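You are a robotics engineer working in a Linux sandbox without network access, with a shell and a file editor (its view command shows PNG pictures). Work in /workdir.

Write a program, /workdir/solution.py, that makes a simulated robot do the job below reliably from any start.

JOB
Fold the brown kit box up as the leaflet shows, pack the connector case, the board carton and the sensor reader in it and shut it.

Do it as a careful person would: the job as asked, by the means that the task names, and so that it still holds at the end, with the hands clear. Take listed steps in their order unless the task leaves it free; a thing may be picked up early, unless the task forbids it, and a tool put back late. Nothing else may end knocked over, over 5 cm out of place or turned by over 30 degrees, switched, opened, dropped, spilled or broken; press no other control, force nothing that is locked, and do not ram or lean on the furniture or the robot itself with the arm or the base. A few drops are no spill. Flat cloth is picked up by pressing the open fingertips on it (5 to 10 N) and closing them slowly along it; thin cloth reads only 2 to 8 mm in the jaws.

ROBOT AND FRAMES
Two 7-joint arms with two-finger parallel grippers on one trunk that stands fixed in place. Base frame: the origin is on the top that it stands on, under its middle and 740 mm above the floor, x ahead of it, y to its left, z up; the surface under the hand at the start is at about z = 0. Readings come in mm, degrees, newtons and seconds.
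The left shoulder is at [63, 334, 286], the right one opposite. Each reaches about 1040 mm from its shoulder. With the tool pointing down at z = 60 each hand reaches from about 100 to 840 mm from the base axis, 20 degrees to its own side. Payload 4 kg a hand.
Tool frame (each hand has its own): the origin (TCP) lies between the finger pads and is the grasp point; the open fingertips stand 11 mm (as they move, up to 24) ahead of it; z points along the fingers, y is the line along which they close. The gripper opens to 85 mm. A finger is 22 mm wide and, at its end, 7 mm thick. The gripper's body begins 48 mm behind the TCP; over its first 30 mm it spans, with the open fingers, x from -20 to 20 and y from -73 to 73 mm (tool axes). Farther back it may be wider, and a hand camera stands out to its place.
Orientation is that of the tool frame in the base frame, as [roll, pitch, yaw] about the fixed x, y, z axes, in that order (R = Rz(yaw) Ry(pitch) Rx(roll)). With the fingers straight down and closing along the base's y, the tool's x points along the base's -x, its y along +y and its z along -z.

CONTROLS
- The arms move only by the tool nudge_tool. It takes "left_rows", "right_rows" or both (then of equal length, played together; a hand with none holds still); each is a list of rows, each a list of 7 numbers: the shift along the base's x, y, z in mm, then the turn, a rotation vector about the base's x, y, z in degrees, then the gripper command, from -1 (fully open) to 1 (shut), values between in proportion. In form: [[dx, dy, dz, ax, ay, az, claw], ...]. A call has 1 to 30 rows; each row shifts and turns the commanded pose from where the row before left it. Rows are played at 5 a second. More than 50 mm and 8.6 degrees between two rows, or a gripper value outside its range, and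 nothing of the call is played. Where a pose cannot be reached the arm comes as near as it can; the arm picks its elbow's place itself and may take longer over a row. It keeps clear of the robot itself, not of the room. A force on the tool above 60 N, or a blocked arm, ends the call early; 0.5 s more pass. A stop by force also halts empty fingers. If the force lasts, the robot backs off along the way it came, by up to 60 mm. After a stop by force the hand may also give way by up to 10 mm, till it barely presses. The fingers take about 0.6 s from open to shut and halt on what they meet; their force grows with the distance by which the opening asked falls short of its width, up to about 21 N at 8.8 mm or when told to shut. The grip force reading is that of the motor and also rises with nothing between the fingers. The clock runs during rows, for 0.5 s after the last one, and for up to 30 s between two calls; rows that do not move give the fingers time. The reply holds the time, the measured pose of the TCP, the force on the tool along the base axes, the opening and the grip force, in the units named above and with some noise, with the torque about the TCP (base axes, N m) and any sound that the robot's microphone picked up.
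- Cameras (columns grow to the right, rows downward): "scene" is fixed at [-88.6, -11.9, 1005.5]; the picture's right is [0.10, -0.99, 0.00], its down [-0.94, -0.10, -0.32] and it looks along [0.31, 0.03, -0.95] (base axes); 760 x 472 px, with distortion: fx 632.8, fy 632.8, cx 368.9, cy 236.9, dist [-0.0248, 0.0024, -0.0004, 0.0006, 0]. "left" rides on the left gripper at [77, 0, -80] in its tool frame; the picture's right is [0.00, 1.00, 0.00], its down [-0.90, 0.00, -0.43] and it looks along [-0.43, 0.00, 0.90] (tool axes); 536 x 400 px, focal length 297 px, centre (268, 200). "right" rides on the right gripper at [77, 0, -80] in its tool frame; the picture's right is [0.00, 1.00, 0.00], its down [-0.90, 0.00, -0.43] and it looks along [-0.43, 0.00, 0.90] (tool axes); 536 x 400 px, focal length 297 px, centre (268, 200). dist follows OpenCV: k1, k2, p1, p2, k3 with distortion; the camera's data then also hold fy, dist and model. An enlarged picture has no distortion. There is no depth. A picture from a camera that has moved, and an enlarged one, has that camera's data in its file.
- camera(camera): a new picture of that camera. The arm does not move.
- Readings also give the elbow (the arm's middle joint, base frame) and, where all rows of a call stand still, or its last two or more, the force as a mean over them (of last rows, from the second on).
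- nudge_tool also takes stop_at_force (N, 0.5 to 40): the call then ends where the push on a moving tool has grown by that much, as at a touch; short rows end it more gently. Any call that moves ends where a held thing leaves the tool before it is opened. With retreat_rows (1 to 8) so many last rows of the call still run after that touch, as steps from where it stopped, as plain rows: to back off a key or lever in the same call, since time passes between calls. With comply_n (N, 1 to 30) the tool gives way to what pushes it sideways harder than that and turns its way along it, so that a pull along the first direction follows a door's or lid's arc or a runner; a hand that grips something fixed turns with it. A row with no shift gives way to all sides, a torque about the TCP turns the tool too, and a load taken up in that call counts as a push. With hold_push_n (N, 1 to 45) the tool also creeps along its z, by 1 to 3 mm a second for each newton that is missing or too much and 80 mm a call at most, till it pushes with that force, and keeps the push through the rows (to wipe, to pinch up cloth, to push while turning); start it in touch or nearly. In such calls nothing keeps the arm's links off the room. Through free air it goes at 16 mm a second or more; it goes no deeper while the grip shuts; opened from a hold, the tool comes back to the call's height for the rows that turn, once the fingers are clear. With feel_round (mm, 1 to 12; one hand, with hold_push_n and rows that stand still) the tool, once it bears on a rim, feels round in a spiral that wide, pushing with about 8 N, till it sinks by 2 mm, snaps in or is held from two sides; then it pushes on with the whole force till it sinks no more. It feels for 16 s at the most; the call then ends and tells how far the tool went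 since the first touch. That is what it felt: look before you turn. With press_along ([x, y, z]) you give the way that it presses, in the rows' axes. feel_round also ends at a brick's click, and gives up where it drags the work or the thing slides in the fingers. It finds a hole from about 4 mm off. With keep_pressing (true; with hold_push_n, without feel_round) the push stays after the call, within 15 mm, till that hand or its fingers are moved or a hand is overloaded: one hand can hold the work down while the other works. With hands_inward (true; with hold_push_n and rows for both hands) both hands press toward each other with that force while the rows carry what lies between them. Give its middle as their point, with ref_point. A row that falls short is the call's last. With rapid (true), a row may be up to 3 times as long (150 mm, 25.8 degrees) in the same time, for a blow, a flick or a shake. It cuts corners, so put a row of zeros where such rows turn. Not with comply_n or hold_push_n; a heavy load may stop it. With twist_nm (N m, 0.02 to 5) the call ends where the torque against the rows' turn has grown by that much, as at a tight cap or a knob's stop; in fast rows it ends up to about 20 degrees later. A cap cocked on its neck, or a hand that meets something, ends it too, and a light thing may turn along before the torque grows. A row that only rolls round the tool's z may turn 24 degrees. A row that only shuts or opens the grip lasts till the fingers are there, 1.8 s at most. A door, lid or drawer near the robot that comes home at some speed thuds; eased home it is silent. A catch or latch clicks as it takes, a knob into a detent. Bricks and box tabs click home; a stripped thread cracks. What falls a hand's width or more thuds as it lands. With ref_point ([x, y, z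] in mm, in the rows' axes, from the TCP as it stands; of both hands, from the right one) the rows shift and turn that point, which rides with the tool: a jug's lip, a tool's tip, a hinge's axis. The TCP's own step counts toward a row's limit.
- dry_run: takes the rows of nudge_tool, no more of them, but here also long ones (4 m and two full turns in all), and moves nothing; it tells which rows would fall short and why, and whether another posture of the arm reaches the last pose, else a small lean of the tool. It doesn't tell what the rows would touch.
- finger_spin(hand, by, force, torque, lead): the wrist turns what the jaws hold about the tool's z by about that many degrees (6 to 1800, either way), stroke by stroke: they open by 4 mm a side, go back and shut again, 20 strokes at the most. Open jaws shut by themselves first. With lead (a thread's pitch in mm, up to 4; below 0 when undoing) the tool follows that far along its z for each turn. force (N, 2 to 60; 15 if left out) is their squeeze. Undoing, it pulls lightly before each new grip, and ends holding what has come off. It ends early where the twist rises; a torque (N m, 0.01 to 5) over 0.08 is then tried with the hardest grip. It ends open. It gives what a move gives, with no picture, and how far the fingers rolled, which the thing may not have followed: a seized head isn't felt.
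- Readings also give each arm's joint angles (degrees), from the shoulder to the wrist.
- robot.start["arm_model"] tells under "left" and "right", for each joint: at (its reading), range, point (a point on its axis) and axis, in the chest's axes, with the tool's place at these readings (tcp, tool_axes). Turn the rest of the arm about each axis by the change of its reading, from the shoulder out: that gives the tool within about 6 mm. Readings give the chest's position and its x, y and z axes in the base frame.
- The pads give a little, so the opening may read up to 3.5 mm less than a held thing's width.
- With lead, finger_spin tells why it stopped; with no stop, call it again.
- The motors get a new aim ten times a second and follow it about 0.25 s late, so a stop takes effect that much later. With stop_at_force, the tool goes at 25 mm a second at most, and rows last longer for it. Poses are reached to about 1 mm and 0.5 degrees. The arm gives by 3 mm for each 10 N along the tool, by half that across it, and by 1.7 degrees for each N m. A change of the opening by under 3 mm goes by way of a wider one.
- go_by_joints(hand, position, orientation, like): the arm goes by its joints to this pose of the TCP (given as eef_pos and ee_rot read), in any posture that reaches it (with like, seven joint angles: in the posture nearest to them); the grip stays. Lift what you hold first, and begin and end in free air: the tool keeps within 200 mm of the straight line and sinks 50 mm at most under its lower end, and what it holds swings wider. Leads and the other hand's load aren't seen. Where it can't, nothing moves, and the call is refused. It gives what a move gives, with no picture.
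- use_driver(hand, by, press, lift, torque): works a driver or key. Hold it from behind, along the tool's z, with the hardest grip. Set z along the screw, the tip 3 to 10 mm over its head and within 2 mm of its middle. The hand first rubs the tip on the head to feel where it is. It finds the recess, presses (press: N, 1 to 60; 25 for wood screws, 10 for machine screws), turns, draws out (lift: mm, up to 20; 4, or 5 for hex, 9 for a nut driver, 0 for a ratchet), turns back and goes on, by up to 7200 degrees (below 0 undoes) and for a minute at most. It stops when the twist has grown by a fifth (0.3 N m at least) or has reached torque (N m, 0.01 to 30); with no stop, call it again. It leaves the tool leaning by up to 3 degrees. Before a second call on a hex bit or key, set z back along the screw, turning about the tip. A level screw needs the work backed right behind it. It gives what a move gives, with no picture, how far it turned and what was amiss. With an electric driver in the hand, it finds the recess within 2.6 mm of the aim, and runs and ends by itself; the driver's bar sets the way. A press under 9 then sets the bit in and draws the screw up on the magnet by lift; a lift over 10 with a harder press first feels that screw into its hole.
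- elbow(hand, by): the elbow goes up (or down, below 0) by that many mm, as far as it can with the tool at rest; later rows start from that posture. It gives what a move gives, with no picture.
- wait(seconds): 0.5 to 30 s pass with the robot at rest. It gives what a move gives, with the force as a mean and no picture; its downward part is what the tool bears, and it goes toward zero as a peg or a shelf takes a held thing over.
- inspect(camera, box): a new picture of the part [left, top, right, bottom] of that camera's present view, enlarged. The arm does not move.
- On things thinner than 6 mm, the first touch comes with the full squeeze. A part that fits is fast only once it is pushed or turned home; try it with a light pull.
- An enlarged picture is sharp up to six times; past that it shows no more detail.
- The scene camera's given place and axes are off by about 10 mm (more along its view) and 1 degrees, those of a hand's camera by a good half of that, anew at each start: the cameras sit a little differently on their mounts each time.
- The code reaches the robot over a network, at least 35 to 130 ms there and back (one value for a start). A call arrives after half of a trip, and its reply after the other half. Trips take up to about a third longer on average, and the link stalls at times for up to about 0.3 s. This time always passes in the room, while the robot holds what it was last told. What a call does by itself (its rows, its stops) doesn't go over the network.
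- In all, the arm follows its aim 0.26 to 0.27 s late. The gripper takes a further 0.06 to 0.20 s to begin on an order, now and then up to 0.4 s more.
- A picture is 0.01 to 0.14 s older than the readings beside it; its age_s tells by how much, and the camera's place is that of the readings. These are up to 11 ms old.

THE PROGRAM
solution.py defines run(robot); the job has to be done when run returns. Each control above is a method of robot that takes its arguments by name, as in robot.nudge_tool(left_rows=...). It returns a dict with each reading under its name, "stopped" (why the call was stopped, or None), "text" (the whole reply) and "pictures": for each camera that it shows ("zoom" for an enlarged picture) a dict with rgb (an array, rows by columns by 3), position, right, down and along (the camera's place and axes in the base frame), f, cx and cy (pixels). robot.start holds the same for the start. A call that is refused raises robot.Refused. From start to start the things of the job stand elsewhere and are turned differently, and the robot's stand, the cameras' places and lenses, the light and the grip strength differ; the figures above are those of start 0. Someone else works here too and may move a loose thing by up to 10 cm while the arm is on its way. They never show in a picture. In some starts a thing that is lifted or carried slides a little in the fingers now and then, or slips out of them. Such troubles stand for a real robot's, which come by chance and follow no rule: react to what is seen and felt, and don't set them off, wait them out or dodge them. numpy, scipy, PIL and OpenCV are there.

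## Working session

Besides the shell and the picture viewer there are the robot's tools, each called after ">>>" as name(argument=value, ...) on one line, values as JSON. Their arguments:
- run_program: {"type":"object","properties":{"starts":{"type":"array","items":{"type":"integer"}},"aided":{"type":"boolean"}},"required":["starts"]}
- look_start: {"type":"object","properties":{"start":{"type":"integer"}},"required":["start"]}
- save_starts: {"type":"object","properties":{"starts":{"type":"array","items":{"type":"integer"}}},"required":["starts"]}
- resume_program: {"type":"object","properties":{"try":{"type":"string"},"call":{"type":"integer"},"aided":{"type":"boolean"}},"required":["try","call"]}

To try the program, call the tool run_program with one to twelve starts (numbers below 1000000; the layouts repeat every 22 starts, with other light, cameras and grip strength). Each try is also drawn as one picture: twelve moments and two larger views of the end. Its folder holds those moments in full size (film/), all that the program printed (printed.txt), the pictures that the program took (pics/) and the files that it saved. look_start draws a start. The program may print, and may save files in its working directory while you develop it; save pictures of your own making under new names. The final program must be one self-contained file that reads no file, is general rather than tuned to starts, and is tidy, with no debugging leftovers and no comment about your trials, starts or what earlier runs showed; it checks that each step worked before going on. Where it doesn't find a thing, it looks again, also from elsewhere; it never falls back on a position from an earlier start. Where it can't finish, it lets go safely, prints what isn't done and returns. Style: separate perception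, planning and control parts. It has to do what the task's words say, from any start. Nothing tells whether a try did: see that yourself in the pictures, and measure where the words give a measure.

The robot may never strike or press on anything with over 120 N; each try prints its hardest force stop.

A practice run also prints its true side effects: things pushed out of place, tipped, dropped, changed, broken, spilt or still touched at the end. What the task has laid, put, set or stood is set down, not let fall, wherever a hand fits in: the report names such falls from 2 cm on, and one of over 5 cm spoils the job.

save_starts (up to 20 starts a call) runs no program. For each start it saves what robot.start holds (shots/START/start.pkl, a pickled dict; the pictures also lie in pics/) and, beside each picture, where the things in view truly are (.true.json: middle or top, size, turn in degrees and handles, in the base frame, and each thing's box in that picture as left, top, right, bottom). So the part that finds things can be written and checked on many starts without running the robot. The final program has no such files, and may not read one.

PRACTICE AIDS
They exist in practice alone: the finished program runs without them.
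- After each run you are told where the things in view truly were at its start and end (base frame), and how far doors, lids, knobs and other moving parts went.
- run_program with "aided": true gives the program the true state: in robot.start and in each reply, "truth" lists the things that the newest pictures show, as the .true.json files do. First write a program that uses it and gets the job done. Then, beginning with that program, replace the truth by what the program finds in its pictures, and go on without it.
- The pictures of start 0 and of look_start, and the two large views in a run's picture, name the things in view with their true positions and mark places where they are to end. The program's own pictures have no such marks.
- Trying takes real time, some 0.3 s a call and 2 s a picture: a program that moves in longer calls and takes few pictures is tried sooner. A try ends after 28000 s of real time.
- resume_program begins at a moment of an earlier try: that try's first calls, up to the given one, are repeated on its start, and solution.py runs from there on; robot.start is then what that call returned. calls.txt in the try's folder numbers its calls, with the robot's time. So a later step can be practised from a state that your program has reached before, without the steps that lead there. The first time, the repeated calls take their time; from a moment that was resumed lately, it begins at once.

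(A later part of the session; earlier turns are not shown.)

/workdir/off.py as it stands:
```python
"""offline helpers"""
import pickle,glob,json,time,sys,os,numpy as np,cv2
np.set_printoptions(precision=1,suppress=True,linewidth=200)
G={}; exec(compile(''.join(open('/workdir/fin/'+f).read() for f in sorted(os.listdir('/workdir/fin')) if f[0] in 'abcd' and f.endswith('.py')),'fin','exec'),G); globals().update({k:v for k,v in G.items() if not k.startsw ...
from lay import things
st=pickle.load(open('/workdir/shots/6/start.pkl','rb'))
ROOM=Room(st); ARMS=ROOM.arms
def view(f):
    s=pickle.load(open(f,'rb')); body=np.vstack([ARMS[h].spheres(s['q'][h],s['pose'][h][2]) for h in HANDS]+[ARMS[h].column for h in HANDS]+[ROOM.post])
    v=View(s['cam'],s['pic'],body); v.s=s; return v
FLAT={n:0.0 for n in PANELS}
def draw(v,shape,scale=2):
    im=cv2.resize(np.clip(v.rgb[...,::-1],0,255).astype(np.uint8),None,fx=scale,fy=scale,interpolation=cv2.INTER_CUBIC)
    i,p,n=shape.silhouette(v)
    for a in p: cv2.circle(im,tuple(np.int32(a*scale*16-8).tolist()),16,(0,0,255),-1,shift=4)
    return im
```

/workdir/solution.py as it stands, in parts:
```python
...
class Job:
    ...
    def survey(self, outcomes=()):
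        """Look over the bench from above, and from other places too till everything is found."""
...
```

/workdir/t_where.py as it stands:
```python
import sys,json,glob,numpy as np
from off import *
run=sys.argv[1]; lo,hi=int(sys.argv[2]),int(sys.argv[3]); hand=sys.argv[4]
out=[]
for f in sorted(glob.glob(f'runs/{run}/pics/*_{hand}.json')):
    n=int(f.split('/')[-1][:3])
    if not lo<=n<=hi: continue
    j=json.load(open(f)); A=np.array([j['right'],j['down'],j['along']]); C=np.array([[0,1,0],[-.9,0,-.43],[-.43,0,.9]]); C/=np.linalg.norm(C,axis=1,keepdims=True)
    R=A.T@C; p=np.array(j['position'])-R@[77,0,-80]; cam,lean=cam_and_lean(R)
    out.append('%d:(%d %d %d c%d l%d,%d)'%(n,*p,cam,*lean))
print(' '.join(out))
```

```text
Stopped: not found: connector case. Not done: find the things; make room for the folding; fold up the far side; fold up the near side; fold in the far front ear; fold in the near front ear; fold in the near back ear; fold in the far back ear; stand the far side upright; stand the near side upright; roll the front wall over the ears; fold the lid's far wing; fold the lid's flap; fold the lid's near wing; raise the back wall; pack the connector case; pack the board carton; pack the sensor reader; shut the lid and tuck its flap in.

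start 138: the program ran to its end; ended at 1012 s after 455 calls; force stops 0; side effects: none; picture: runs/085_start138/film.png
truly, at the start (base frame, mm): brown kit box middle [146.0, 22.0, 2.0], turned -80.0 degrees; connector case middle [3.0, 176.0, 9.0], turned -16.0 degrees; brown kit box inside top [147.0, 22.0, 3.0], turned -80.0 degrees; board carton middle [238.0, 309.0, 9.0], turned 127.0 degrees; sensor reader middle [267.0, -304.0, 9.0], turned -68.0 degrees; box leaflet middle [483.0, -78.0, 133.0], turned -97.0 degrees; brown kit box right lid wing middle [308.0, -38.0, 2.0], turned to 0.0 degrees (shut 90.0, open 0.0); brown kit box left lid wing middle [279.0, 132.0, 2.0], turned to 0.0 degrees (shut 90.0, open 0.0); brown kit box lid flap middle [357.0, 57.0, 2.0], turned to 0.0 degrees (shut 90.0, open 0.0); brown kit box lid middle [291.0, 46.0, 2.0], turned to -0.0 degrees (shut 90.0, open 0.0); brown kit box right back ear middle [236.0, -60.0, 2.0], turned to 0.0 degrees (shut 90.0, open 0.0); brown kit box back wall middle [221.0, 35.0, 2.0], turned to -0.0 degrees (shut 90.0, open 0.0); brown kit box left back ear middle [204.0, 129.0, 2.0], turned to 0.0 degrees (shut 90.0, open 0.0); brown kit box right side middle [162.0, -73.0, 2.0], turned to 0.0 degrees (shut 90.0, open 0.0); brown kit box left side middle [130.0, 117.0, 2.0], turned to 0.0 degrees (shut 90.0, open 0.0); brown kit box right front ear middle [85.0, -86.0, 2.0], turned to -0.0 degrees (shut 90.0, open 0.0)
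truly, at the end (base frame, mm): brown kit box middle [238.0, -48.0, 2.0], turned -1.0 degrees; brown kit box inside top [238.0, -46.0, 3.0], turned -1.0 degrees; brown kit box wall top middle [237.0, -102.0, 41.0], turned to 82.9 degrees (shut 90.0, open 0.0); brown kit box lid flap middle [237.0, -93.0, 30.0], turned to 87.8 degrees (shut 90.0, open 0.0); brown kit box back wall middle [238.0, 10.0, 21.0], turned to 86.4 degrees (shut 90.0, open 0.0); brown kit box front wall middle [237.0, -105.0, 21.0], turned to 89.2 degrees (shut 90.0, open 0.0); brown kit box inner wall middle [237.0, -98.0, 22.0], turned to 95.9 degrees (shut 90.0, open 0.0); brown kit box lid middle [238.0, -41.0, 43.0], turned to 90.8 degrees (shut 90.0, open 0.0); brown kit box right front ear middle [289.0, -102.0, 21.0], turned to 89.5 degrees (shut 90.0, open 0.0); brown kit box right back ear middle [293.0, 5.0, 21.0], turned to 89.2 degrees (shut 90.0, open 0.0); brown kit box left lid wing middle [165.0, -43.0, 29.0], turned to 87.3 degrees (shut 90.0, open 0.0); brown kit box right lid wing middle [310.0, -45.0, 29.0], turned to 88.3 degrees (shut 90.0, open 0.0); brown kit box left side middle [161.0, -47.0, 21.0], turned to 89.2 degrees (shut 90.0, open 0.0); brown kit box right side middle [314.0, -49.0, 21.0], turned to 89.8 degrees (shut 90.0, open 0.0); box leaflet middle [483.0, -78.0, 133.0], turned -97.0 degrees
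truly, parts that move: brown kit box right lid wing turns from 90 (shut) to 0 (open) degrees: 0 at the start, -0.1 to 165.8 on the way, 88.3 at the end; brown kit box left lid wing turns from 90 (shut) to 0 (open) degrees: 0 at the start, 0 to 164.3 on the way, 87.3 at the end; brown kit box lid flap turns from 90 (shut) to 0 (open) degrees: 0 at the start, -0.1 to 108.4 on the way, 87.8 at the end; brown kit box lid turns from 90 (shut) to 0 (open) degrees: -0 at the start, -0 to 90.8 on the way, 90.8 at the end; brown kit box right back ear turns from 90 (shut) to 0 (open) degrees: 0 at the start, -78.6 to 156.5 on the way, 89.2 at the end; brown kit box back wall turns from 90 (shut) to 0 (open) degrees: -0 at the start, -0.3 to 90.7 on the way, 86.4 at the end; brown kit box left back ear turns from 90 (shut) to 0 (open) degrees: 0 at the start, -78.3 to 157.8 on the way, 89.2 at the end; brown kit box right side turns from 90 (shut) to 0 (open) degrees: 0 at the start, 0 to 160.9 on the way, 89.8 at the end
The box is folded, packed and shut.

start 139: the program ran to its end; ended at 1132 s after 491 calls; force stops 0; side effects: none; picture: runs/085_start139/film.png
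truly, at the start (base frame, mm): brown kit box middle [167.0, 18.0, 2.0], turned -2.0 degrees; connector case middle [320.0, 218.0, 9.0], turned -154.0 degrees; brown kit box inside top [167.0, 19.0, 3.0], turned -2.0 degrees; board carton middle [239.0, 339.0, 9.0], turned 129.0 degrees; sensor reader middle [242.0, -243.0, 9.0], turned 148.0 degrees; box leaflet middle [514.0, 119.0, 133.0], turned -92.0 degrees; brown kit box right front ear middle [260.0, -63.0, 2.0], turned to -0.0 degrees (shut 90.0, open 0.0); brown kit box right side middle [263.0, 14.0, 2.0], turned to 0.0 degrees (shut 90.0, open 0.0); brown kit box right back ear middle [266.0, 89.0, 2.0], turned to 0.0 degrees (shut 90.0, open 0.0); brown kit box front wall middle [164.0, -59.0, 2.0], turned to -0.0 degrees (shut 90.0, open 0.0); brown kit box wall top middle [163.0, -81.0, 2.0], turned to -0.0 degrees (shut 90.0, open 0.0); brown kit box inner wall middle [162.0, -104.0, 2.0], turned to 0.0 degrees (shut 90.0, open 0.0); brown kit box right lid wing middle [259.0, 164.0, 2.0], turned to 0.0 degrees (shut 90.0, open 0.0); brown kit box back wall middle [170.0, 94.0, 2.0], turned to -0.0 degrees (shut 90.0, open 0.0); brown kit box lid flap middle [175.0, 231.0, 2.0], turned to 0.0 degrees (shut 90.0, open 0.0); brown kit box lid middle [173.0, 165.0, 2.0], turned to -0.0 degrees (shut 90.0, open 0.0)
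truly, at the end (base frame, mm): brown kit box middle [243.0, -52.0, 2.0], turned -2.0 degrees; brown kit box inside top [243.0, -50.0, 3.0], turned -2.0 degrees; brown kit box wall top middle [241.0, -105.0, 41.0], turned to 84.5 degrees (shut 90.0, open 0.0); brown kit box lid flap middle [241.0, -97.0, 29.0], turned to 85.8 degrees (shut 90.0, open 0.0); brown kit box front wall middle [241.0, -108.0, 21.0], turned to 89.3 degrees (shut 90.0, open 0.0); brown kit box back wall middle [244.0, 6.0, 21.0], turned to 86.5 degrees (shut 90.0, open 0.0); brown kit box inner wall middle [241.0, -102.0, 22.0], turned to 96.1 degrees (shut 90.0, open 0.0); brown kit box right front ear middle [293.0, -107.0, 21.0], turned to 89.5 degrees (shut 90.0, open 0.0); brown kit box lid middle [243.0, -44.0, 42.0], turned to 91.5 degrees (shut 90.0, open 0.0); brown kit box right back ear middle [299.0, 0.0, 21.0], turned to 89.2 degrees (shut 90.0, open 0.0); brown kit box left lid wing middle [170.0, -45.0, 28.0], turned to 88.4 degrees (shut 90.0, open 0.0); brown kit box right lid wing middle [315.0, -49.0, 28.0], turned to 88.5 degrees (shut 90.0, open 0.0); brown kit box right side middle [319.0, -54.0, 21.0], turned to 89.2 degrees (shut 90.0, open 0.0); brown kit box left side middle [166.0, -49.0, 21.0], turned to 88.8 degrees (shut 90.0, open 0.0); box leaflet middle [514.0, 119.0, 133.0], turned -92.0 degrees
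truly, parts that move: brown kit box right front ear turns from 90 (shut) to 0 (open) degrees: -0 at the start, -72.8 to 165.2 on the way, 89.5 at the end; brown kit box right side turns from 90 (shut) to 0 (open) degrees: 0 at the start, 0 to 160.6 on the way, 89.2 at the end; brown kit box right back ear turns from 90 (shut) to 0 (open) degrees: 0 at the start, -77.8 to 157.7 on the way, 89.2 at the end; brown kit box front wall turns from 90 (shut) to 0 (open) degrees: -0 at the start, -0.1 to 90.6 on the way, 89.3 at the end; brown kit box wall top turns from 90 (shut) to 0 (open) degrees: -0 at the start, -0.4 to 98.4 on the way, 84.5 at the end; brown kit box inner wall turns from 90 (shut) to 0 (open) degrees: 0 at the start, 0 to 109.2 on the way, 96.1 at the end; brown kit box right lid wing turns from 90 (shut) to 0 (open) degrees: 0 at the start, 0 to 166.2 on the way, 88.5 at the end; brown kit box back wall turns from 90 (shut) to 0 (open) degrees: -0 at the start, -0.4 to 90.7 on the way, 86.5 at the end
A motion failed: the blank is not between the hands
The box is folded, packed and shut.

start 141: the program ran to its end; ended at 1148 s after 478 calls; force stops 0; side effects: none; picture: runs/085_start141/film.png
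truly, at the start (base frame, mm): brown kit box middle [147.0, 15.0, 2.0], turned -106.0 degrees; connector case middle [65.0, 210.0, 9.0], turned -24.0 degrees; brown kit box inside top [149.0, 14.0, 3.0], turned -106.0 degrees; board carton middle [283.0, 220.0, 9.0], turned 156.0 degrees; sensor reader middle [23.0, -122.0, 9.0], turned 32.0 degrees; box leaflet middle [498.0, 42.0, 133.0], turned -94.0 degrees; brown kit box lid flap middle [352.0, -46.0, 2.0], turned to 0.0 degrees (shut 90.0, open 0.0); brown kit box left lid wing middle [315.0, 55.0, 2.0], turned to 0.0 degrees (shut 90.0, open 0.0); brown kit box lid middle [289.0, -27.0, 2.0], turned to -0.0 degrees (shut 90.0, open 0.0); brown kit box left back ear middle [247.0, 85.0, 2.0], turned to 0.0 degrees (shut 90.0, open 0.0); brown kit box back wall middle [221.0, -7.0, 2.0], turned to -0.0 degrees (shut 90.0, open 0.0); brown kit box right lid wing middle [267.0, -110.0, 2.0], turned to 0.0 degrees (shut 90.0, open 0.0); brown kit box right back ear middle [193.0, -98.0, 2.0], turned to 0.0 degrees (shut 90.0, open 0.0); brown kit box left side middle [175.0, 107.0, 2.0], turned to 0.0 degrees (shut 90.0, open 0.0); brown kit box right side middle [120.0, -77.0, 2.0], turned to 0.0 degrees (shut 90.0, open 0.0); hub hood middle [245.0, 725.0, 40.0], turned -90.0 degrees
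truly, at the end (base frame, mm): brown kit box middle [242.0, -50.0, 2.0], turned -2.0 degrees; brown kit box inside top [242.0, -48.0, 3.0], turned -2.0 degrees; brown kit box wall top middle [240.0, -103.0, 41.0], turned to 81.6 degrees (shut 90.0, open 0.0); brown kit box lid flap middle [240.0, -95.0, 30.0], turned to 87.6 degrees (shut 90.0, open 0.0); brown kit box back wall middle [244.0, 8.0, 21.0], turned to 86.5 degrees (shut 90.0, open 0.0); brown kit box front wall middle [240.0, -107.0, 21.0], turned to 89.3 degrees (shut 90.0, open 0.0); brown kit box inner wall middle [240.0, -100.0, 22.0], turned to 97.2 degrees (shut 90.0, open 0.0); brown kit box lid middle [242.0, -43.0, 43.0], turned to 91.0 degrees (shut 90.0, open 0.0); brown kit box right front ear middle [293.0, -105.0, 21.0], turned to 89.5 degrees (shut 90.0, open 0.0); brown kit box right back ear middle [298.0, 2.0, 21.0], turned to 89.2 degrees (shut 90.0, open 0.0); brown kit box left lid wing middle [169.0, -43.0, 29.0], turned to 87.0 degrees (shut 90.0, open 0.0); brown kit box right lid wing middle [315.0, -48.0, 29.0], turned to 86.9 degrees (shut 90.0, open 0.0); brown kit box right side middle [319.0, -52.0, 21.0], turned to 88.9 degrees (shut 90.0, open 0.0); brown kit box left side middle [165.0, -48.0, 21.0], turned to 88.6 degrees (shut 90.0, open 0.0); box leaflet middle [498.0, 42.0, 133.0], turned -94.0 degrees
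truly, parts that move: brown kit box lid flap turns from 90 (shut) to 0 (open) degrees: 0 at the start, -0.1 to 107.9 on the way, 87.6 at the end; brown kit box left lid wing turns from 90 (shut) to 0 (open) degrees: 0 at the start, 0 to 163.9 on the way, 87 at the end; brown kit box lid turns from 90 (shut) to 0 (open) degrees: -0 at the start, -0 to 91 on the way, 91 at the end; brown kit box left back ear turns from 90 (shut) to 0 (open) degrees: 0 at the start, -78.4 to 155.1 on the way, 89.1 at the end; brown kit box back wall turns from 90 (shut) to 0 (open) degrees: -0 at the start, -0.2 to 90.7 on the way, 86.5 at the end; brown kit box right lid wing turns from 90 (shut) to 0 (open) degrees: 0 at the start, -0.1 to 163.6 on the way, 86.9 at the end; brown kit box right back ear turns from 90 (shut) to 0 (open) degrees: 0 at the start, -78.4 to 158.7 on the way, 89.2 at the end; brown kit box left side turns from 90 (shut) to 0 (open) degrees: 0 at the start, 0 to 160.7 on the way, 88.6 at the end
A motion failed: the sensor reader is not where it was
The box is folded, packed and shut.

start 148: the program ran to its end; ended at 1067 s after 461 calls; force stops 0; side effects: none; picture: runs/085_start148/film.png
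truly, at the start (base frame, mm): brown kit box middle [94.0, 139.0, 2.0], turned -90.0 degrees; connector case middle [192.0, 318.0, 9.0], turned -4.0 degrees; brown kit box inside top [95.0, 139.0, 3.0], turned -90.0 degrees; board carton middle [242.0, 431.0, 9.0], turned 134.0 degrees; sensor reader middle [191.0, -109.0, 9.0], turned 135.0 degrees; box leaflet middle [490.0, 121.0, 133.0], turned -84.0 degrees; brown kit box right lid wing middle [243.0, 53.0, 2.0], turned to 0.0 degrees (shut 90.0, open 0.0); brown kit box lid flap middle [307.0, 139.0, 2.0], turned to 0.0 degrees (shut 90.0, open 0.0); hub hood middle [245.0, 825.0, 40.0], turned -90.0 degrees; brown kit box lid middle [241.0, 139.0, 2.0], turned to -0.0 degrees (shut 90.0, open 0.0); brown kit box right back ear middle [169.0, 43.0, 2.0], turned to 0.0 degrees (shut 90.0, open 0.0); brown kit box back wall middle [170.0, 139.0, 2.0], turned to -0.0 degrees (shut 90.0, open 0.0); brown kit box left lid wing middle [244.0, 225.0, 2.0], turned to 0.0 degrees (shut 90.0, open 0.0); brown kit box right side middle [93.0, 43.0, 2.0], turned to 0.0 degrees (shut 90.0, open 0.0)
truly, at the end (base frame, mm): brown kit box middle [238.0, -48.0, 2.0], turned -2.0 degrees; brown kit box inside top [238.0, -47.0, 3.0], turned -2.0 degrees; brown kit box wall top middle [236.0, -102.0, 41.0], turned to 82.1 degrees (shut 90.0, open 0.0); brown kit box lid flap middle [237.0, -93.0, 30.0], turned to 87.7 degrees (shut 90.0, open 0.0); brown kit box front wall middle [236.0, -105.0, 21.0], turned to 89.2 degrees (shut 90.0, open 0.0); brown kit box back wall middle [240.0, 10.0, 21.0], turned to 86.4 degrees (shut 90.0, open 0.0); brown kit box inner wall middle [237.0, -98.0, 22.0], turned to 96.8 degrees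 (shut 90.0, open 0.0); brown kit box lid middle [239.0, -41.0, 43.0], turned to 90.8 degrees (shut 90.0, open 0.0); brown kit box right front ear middle [289.0, -103.0, 21.0], turned to 89.5 degrees (shut 90.0, open 0.0); brown kit box right back ear middle [294.0, 3.0, 21.0], turned to 89.2 degrees (shut 90.0, open 0.0); brown kit box left lid wing middle [166.0, -41.0, 29.0], turned to 86.7 degrees (shut 90.0, open 0.0); brown kit box right lid wing middle [311.0, -46.0, 29.0], turned to 88.1 degrees (shut 90.0, open 0.0); brown kit box right side middle [315.0, -51.0, 21.0], turned to 89.6 degrees (shut 90.0, open 0.0); brown kit box left side middle [161.0, -46.0, 21.0], turned to 88.5 degrees (shut 90.0, open 0.0); box leaflet middle [493.0, 123.0, 133.0], turned -83.0 degrees
truly, parts that move: brown kit box right lid wing turns from 90 (shut) to 0 (open) degrees: 0 at the start, -0.1 to 164.7 on the way, 88.1 at the end; brown kit box lid flap turns from 90 (shut) to 0 (open) degrees: 0 at the start, -0.1 to 103.2 on the way, 87.7 at the end; brown kit box lid turns from 90 (shut) to 0 (open) degrees: -0 at the start, -0 to 90.8 on the way, 90.8 at the end; brown kit box right back ear turns from 90 (shut) to 0 (open) degrees: 0 at the start, -78.2 to 159.2 on the way, 89.2 at the end; brown kit box back wall turns from 90 (shut) to 0 (open) degrees: -0 at the start, -0.2 to 90.7 on the way, 86.4 at the end; brown kit box left lid wing turns from 90 (shut) to 0 (open) degrees: 0 at the start, 0 to 162.8 on the way, 86.7 at the end; brown kit box right side turns from 90 (shut) to 0 (open) degrees: 0 at the start, 0 to 160.7 on the way, 89.6 at the end; brown kit box left back ear turns from 90 (shut) to 0 (open) degrees: 0 at the start, -77.6 to 153.1 on the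 way, 89.1 at the end
The box is folded, packed and shut.

start 149: the program ran to its end; ended at 1005 s after 456 calls; force stops 0; side effects: none; picture: runs/085_start149/film.png
truly, at the start (base frame, mm): brown kit box middle [176.0, -1.0, 2.0], turned -98.0 degrees; connector case middle [243.0, 218.0, 9.0], turned -1.0 degrees; brown kit box inside top [178.0, -1.0, 3.0], turned -98.0 degrees; board carton middle [123.0, 188.0, 9.0], turned 168.0 degrees; sensor reader middle [52.0, -188.0, 9.0], turned 93.0 degrees; brown kit box lid flap middle [388.0, -32.0, 2.0], turned to 0.0 degrees (shut 90.0, open 0.0); brown kit box lid middle [322.0, -22.0, 2.0], turned to -0.0 degrees (shut 90.0, open 0.0); box leaflet middle [512.0, 126.0, 133.0], turned -89.0 degrees; brown kit box right lid wing middle [312.0, -108.0, 2.0], turned to 0.0 degrees (shut 90.0, open 0.0); brown kit box left lid wing middle [337.0, 63.0, 2.0], turned to 0.0 degrees (shut 90.0, open 0.0); brown kit box back wall middle [252.0, -12.0, 2.0], turned to -0.0 degrees (shut 90.0, open 0.0); brown kit box right back ear middle [237.0, -107.0, 2.0], turned to 0.0 degrees (shut 90.0, open 0.0); brown kit box left back ear middle [265.0, 83.0, 2.0], turned to 0.0 degrees (shut 90.0, open 0.0); brown kit box right side middle [163.0, -96.0, 2.0], turned to 0.0 degrees (shut 90.0, open 0.0); brown kit box left side middle [190.0, 94.0, 2.0], turned to 0.0 degrees (shut 90.0, open 0.0); brown kit box front wall middle [101.0, 10.0, 2.0], turned to -0.0 degrees (shut 90.0, open 0.0)
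truly, at the end (base frame, mm): brown kit box middle [241.0, -50.0, 2.0], turned -1.0 degrees; brown kit box inside top [241.0, -48.0, 3.0], turned -1.0 degrees; brown kit box wall top middle [240.0, -104.0, 41.0], turned to 81.3 degrees (shut 90.0, open 0.0); brown kit box lid flap middle [240.0, -95.0, 30.0], turned to 87.6 degrees (shut 90.0, open 0.0); brown kit box front wall middle [240.0, -107.0, 21.0], turned to 89.3 degrees (shut 90.0, open 0.0); brown kit box back wall middle [242.0, 8.0, 21.0], turned to 86.5 degrees (shut 90.0, open 0.0); brown kit box inner wall middle [240.0, -100.0, 22.0], turned to 97.6 degrees (shut 90.0, open 0.0); brown kit box lid middle [241.0, -43.0, 43.0], turned to 91.0 degrees (shut 90.0, open 0.0); brown kit box right front ear middle [293.0, -104.0, 21.0], turned to 89.5 degrees (shut 90.0, open 0.0); brown kit box right back ear middle [296.0, 3.0, 21.0], turned to 89.2 degrees (shut 90.0, open 0.0); brown kit box left lid wing middle [168.0, -45.0, 29.0], turned to 87.0 degrees (shut 90.0, open 0.0); brown kit box right lid wing middle [313.0, -47.0, 29.0], turned to 88.1 degrees (shut 90.0, open 0.0); brown kit box right side middle [318.0, -51.0, 21.0], turned to 89.0 degrees (shut 90.0, open 0.0); brown kit box left side middle [164.0, -49.0, 21.0], turned to 89.4 degrees (shut 90.0, open 0.0); box leaflet middle [512.0, 126.0, 133.0], turned -89.0 degrees
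truly, parts that move: brown kit box lid flap turns from 90 (shut) to 0 (open) degrees: 0 at the start, -0.1 to 109.5 on the way, 87.6 at the end; brown kit box lid turns from 90 (shut) to 0 (open) degrees: -0 at the start, -0.6 to 91 on the way, 91 at the end; brown kit box right lid wing turns from 90 (shut) to 0 (open) degrees: 0 at the start, 0 to 164.7 on the way, 88.1 at the end; brown kit box left lid wing turns from 90 (shut) to 0 (open) degrees: 0 at the start, 0 to 163.5 on the way, 87 at the end; brown kit box back wall turns from 90 (shut) to 0 (open) degrees: -0 at the start, -0.2 to 90.7 on the way, 86.5 at the end; brown kit box right back ear turns from 90 (shut) to 0 (open) degrees: 0 at the start, -77.1 to 157.2 on the way, 89.2 at the end; brown kit box left back ear turns from 90 (shut) to 0 (open) degrees: 0 at the start, -77.7 to 158.6 on the way, 89.2 at the end; brown kit box right side turns from 90 (shut) to 0 (open) degrees: 0 at the start, 0 to 160.5 on the way, 89 at the end
The box is folded, packed and shut.

start 150: the program ran to its end; ended at 1031 s after 461 calls; force stops 0; side effects: none; picture: runs/085_start150/film.png
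truly, at the start (base frame, mm): brown kit box middle [146.0, 130.0, 2.0], turned -116.0 degrees; connector case middle [254.0, 303.0, 9.0], turned 160.0 degrees; brown kit box inside top [147.0, 129.0, 3.0], turned -116.0 degrees; board carton middle [348.0, 370.0, 9.0], turned 163.0 degrees; sensor reader middle [286.0, -95.0, 9.0], turned 136.0 degrees; box leaflet middle [483.0, 94.0, 133.0], turned -80.0 degrees; brown kit box lid flap middle [338.0, 37.0, 2.0], turned to 0.0 degrees (shut 90.0, open 0.0); brown kit box lid middle [278.0, 66.0, 2.0], turned to -0.0 degrees (shut 90.0, open 0.0); brown kit box left lid wing middle [318.0, 143.0, 2.0], turned to 0.0 degrees (shut 90.0, open 0.0); brown kit box right lid wing middle [243.0, -12.0, 2.0], turned to 0.0 degrees (shut 90.0, open 0.0); brown kit box back wall middle [214.0, 97.0, 2.0], turned to -0.0 degrees (shut 90.0, open 0.0); brown kit box left back ear middle [255.0, 184.0, 2.0], turned to 0.0 degrees (shut 90.0, open 0.0); brown kit box right back ear middle [172.0, 11.0, 2.0], turned to 0.0 degrees (shut 90.0, open 0.0); brown kit box left side middle [187.0, 217.0, 2.0], turned to 0.0 degrees (shut 90.0, open 0.0); brown kit box right side middle [104.0, 43.0, 2.0], turned to 0.0 degrees (shut 90.0, open 0.0); brown kit box front wall middle [77.0, 163.0, 2.0], turned to -0.0 degrees (shut 90.0, open 0.0)
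truly, at the end (base frame, mm): brown kit box middle [239.0, -47.0, 2.0], turned -2.0 degrees; brown kit box inside top [239.0, -46.0, 3.0], turned -2.0 degrees; brown kit box wall top middle [238.0, -101.0, 41.0], turned to 83.1 degrees (shut 90.0, open 0.0); brown kit box lid flap middle [238.0, -93.0, 29.0], turned to 87.4 degrees (shut 90.0, open 0.0); brown kit box back wall middle [241.0, 10.0, 21.0], turned to 86.5 degrees (shut 90.0, open 0.0); brown kit box front wall middle [237.0, -104.0, 21.0], turned to 89.2 degrees (shut 90.0, open 0.0); brown kit box inner wall middle [238.0, -97.0, 22.0], turned to 95.8 degrees (shut 90.0, open 0.0); brown kit box lid middle [239.0, -40.0, 42.0], turned to 91.3 degrees (shut 90.0, open 0.0); brown kit box right front ear middle [290.0, -102.0, 21.0], turned to 89.5 degrees (shut 90.0, open 0.0); brown kit box right back ear middle [295.0, 4.0, 21.0], turned to 89.2 degrees (shut 90.0, open 0.0); brown kit box left lid wing middle [167.0, -41.0, 29.0], turned to 87.1 degrees (shut 90.0, open 0.0); brown kit box right lid wing middle [312.0, -45.0, 29.0], turned to 88.5 degrees (shut 90.0, open 0.0); brown kit box left side middle [162.0, -45.0, 21.0], turned to 88.7 degrees (shut 90.0, open 0.0); brown kit box right side middle [316.0, -50.0, 21.0], turned to 88.9 degrees (shut 90.0, open 0.0); box leaflet middle [485.0, 94.0, 133.0], turned -80.0 degrees
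truly, parts that move: brown kit box lid flap turns from 90 (shut) to 0 (open) degrees: 0 at the start, -0.1 to 107.8 on the way, 87.4 at the end; brown kit box lid turns from 90 (shut) to 0 (open) degrees: -0 at the start, -0.1 to 91.4 on the way, 91.3 at the end; brown kit box left lid wing turns from 90 (shut) to 0 (open) degrees: 0 at the start, 0 to 163.6 on the way, 87.1 at the end; brown kit box right lid wing turns from 90 (shut) to 0 (open) degrees: 0 at the start, 0 to 166.5 on the way, 88.5 at the end; brown kit box back wall turns from 90 (shut) to 0 (open) degrees: -0 at the start, -0.3 to 90.7 on the way, 86.5 at the end; brown kit box left back ear turns from 90 (shut) to 0 (open) degrees: 0 at the start, -78.4 to 155.6 on the way, 89.2 at the end; brown kit box right back ear turns from 90 (shut) to 0 (open) degrees: 0 at the start, -75 to 156.4 on the way, 89.2 at the end; brown kit box left side turns from 90 (shut) to 0 (open) degrees: 0 at the start, 0 to 160.8 on the way, 88.7 at the end
A motion failed: go_by_joints was refused: it found no way there; nothing moved
The box is folded, packed and shut.
```

```bash
cd /workdir
cat /tmp/reach_new.txt | cut -c1-80 | paste -sd' '; cat runs/085_start137/calls.txt | head -5; python3 t_where.py 085_start137 0 8 right; python3 t_where.py 085_start137 0 8 left; diff <(cat fin/[a-g]_*.py) solution.py && echo same; cat lay.py | head -20; ls shots
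```

```text
400 fail 23 (10, 17, 'sens', 79, -238, 93, 31) (13, 19, 'sens', 279, -414, 17, 23) (42, 17, 'boar', 38, 219, 168, 248) (51, 6, 'conn', 21, 262, -16, 13) (70, 14, 'boar', 102, 301, 130, 7) (75, 7, 'sens', 243, -339, 148, 65) (102, 7, 'sens', 318, -246, 148, 74) (113, 6, 'conn', 36, 218, -16, 56) (115, 13, 'sens', 124, -306, -37, 3) (117, 2, 'sens', 117, -297, 66, 3) (131, 10, 'sens', 152, -256, -5, 9) (215, 19, 'sens', 292, -331, 17, 32) (223, 7, 'sens', 211, -303, 148, 42) (226, 19, 'sens', 325, -354, 17, 25) (229, 9, 'conn', 4, 260, -24, 4) (242, 16, 'conn', 111, 364, -4, 3) (301, 7, 'sens', 232, -336, 148, 44) (303, 6, 'conn', 73, 232, -16, 28) (315, 7, 'sens', 216, -339, 148, 46) (343, 5, 'conn', 57, 227, 88, 39) (350, 7, 'sens', 174, -258, 148, 38) (360, 19, 'sens', 399, -302, 90, 7) (365, 2, 'sens', 100, -327, 66, 3)
1 1.1 s nudge_tool
2 2.2 s camera
3 2.3 s camera
4 3.7 s camera
5 3.9 s camera
0:(297 -230 333 c-179 l0,0) 3:(290 -230 333 c179 l0,0) 5:(290 -230 333 c179 l0,0) 8:(290 -230 333 c179 l0,0)
0:(448 102 297 c179 l0,0) 2:(401 103 296 c-179 l0,0) 4:(401 103 296 c-179 l0,0) 6:(401 103 296 c-179 l0,0)
same
import json,numpy as np,cv2
def things(n):
    T={}
    for c in('scene','left','right'):
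        for t in json.load(open(f'/workdir/shots/{n}/pics/000_{c}.true.json'))['things']: T[t['name']]=t
    return T
half=[(0,-141.5),(70,-138.5),(73,-103),(76.5,-56),(79.5,-102),(103,-102),(114,-78),(115.5,-53),(115.5,53),(114,78),(103,98),(79.5,98),(76.5,57),(72,100),(95,115),(102,133),(102,181),(72,192),(66,199),(55,228.5),(0,228.5)]
OUT=np.array(half+[(-u,v) for u,v in half[::-1]])
def rot(a): a=np.radians(a); return np.array([[np.cos(a),-np.sin(a)],[np.sin(a),np.cos(a)]])
def P(p): p=np.atleast_2d(p); return np.round(np.c_[(560-p[:,1]),(560-p[:,0])]*0.33).astype(np.int32)
if __name__=='__main__':
  tiles=[]
  for n in range(22):
    T=things(n); im=np.full((235,370,3),255,np.uint8)
    b=T['brown kit box']; cv2.fillPoly(im,[P(OUT@rot(b['yaw']).T+b['centre'][:2])],(120,170,210))
    cv2.polylines(im,[P(OUT+(232,-30))],True,(150,150,150))
    s=''
    for name,col,sz in(('connector case',(255,0,0),None),('board carton',(0,160,0),None),('sensor reader',(0,0,220),None)):
        if name not in T: s+=' no '+name; continue
        t=T[name]; a,c=np.array(t['size'][:2])/2
0
1
10
11
12
13
14
15
16
17
18
19
2
20
21
3
4
5
6
7
8
9
```

>>> save_starts(starts=[137])

```text
shots/137: start.pkl, pics/000_scene.true.json, pics/000_right.true.json, pics/000_left.true.json
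```

```bash
cd /workdir && ls && wc -l fin/* solution.py
```

```text
cal052.pkl
chk.py
data.py
dev
dev_bak_051
dry.sh
ed.py
ex.sh
exp
exr.sh
fake.py
fin
fin_ctx11
fin_ctx12a
fin_ctx12b
fin_ctx13a
fin_ctx13b
fin_ctx8
geo0.py
last.sh
lay.py
meanblank.npy
mk.sh
mkexp.sh
mkfin.sh
mont.py
off.py
old
pics
roll.py
runs
s_ear.py
s_ear2.py
s_lid.py
search.py
sec.sh
shots
solution.py
start0
sum.sh
t1.py
t2.py
t3.py
t4.py
t5.py
t5b.py
t6.py
t7.py
t8.py
t9.py
t_alias.py
t_alias2.py
t_cache.py
t_carry.py
t_cross.py
t_draw.py
t_end.py
t_item.py
t_items3.py
t_leaf.py
t_look.py
t_moved.py
t_moved2.py
t_packed.py
t_pat.py
t_reach.py
t_scan.py
t_scan2.py
t_search.py
t_tab.py
t_tpl.py
t_trap.py
t_try.py
t_where.py
unaided.py
v
vis.py
   177 fin/a_geom.py
   503 fin/b_see.py
   251 fin/c_arm.py
   234 fin/d_plan.py
   164 fin/e_rig.py
   369 fin/f_skills.py
   245 fin/g_job.py
    93 fin/x_dev.py
    10 fin/y_aided.py
    21 fin/y_log.py
  1943 solution.py
  4010 total
```

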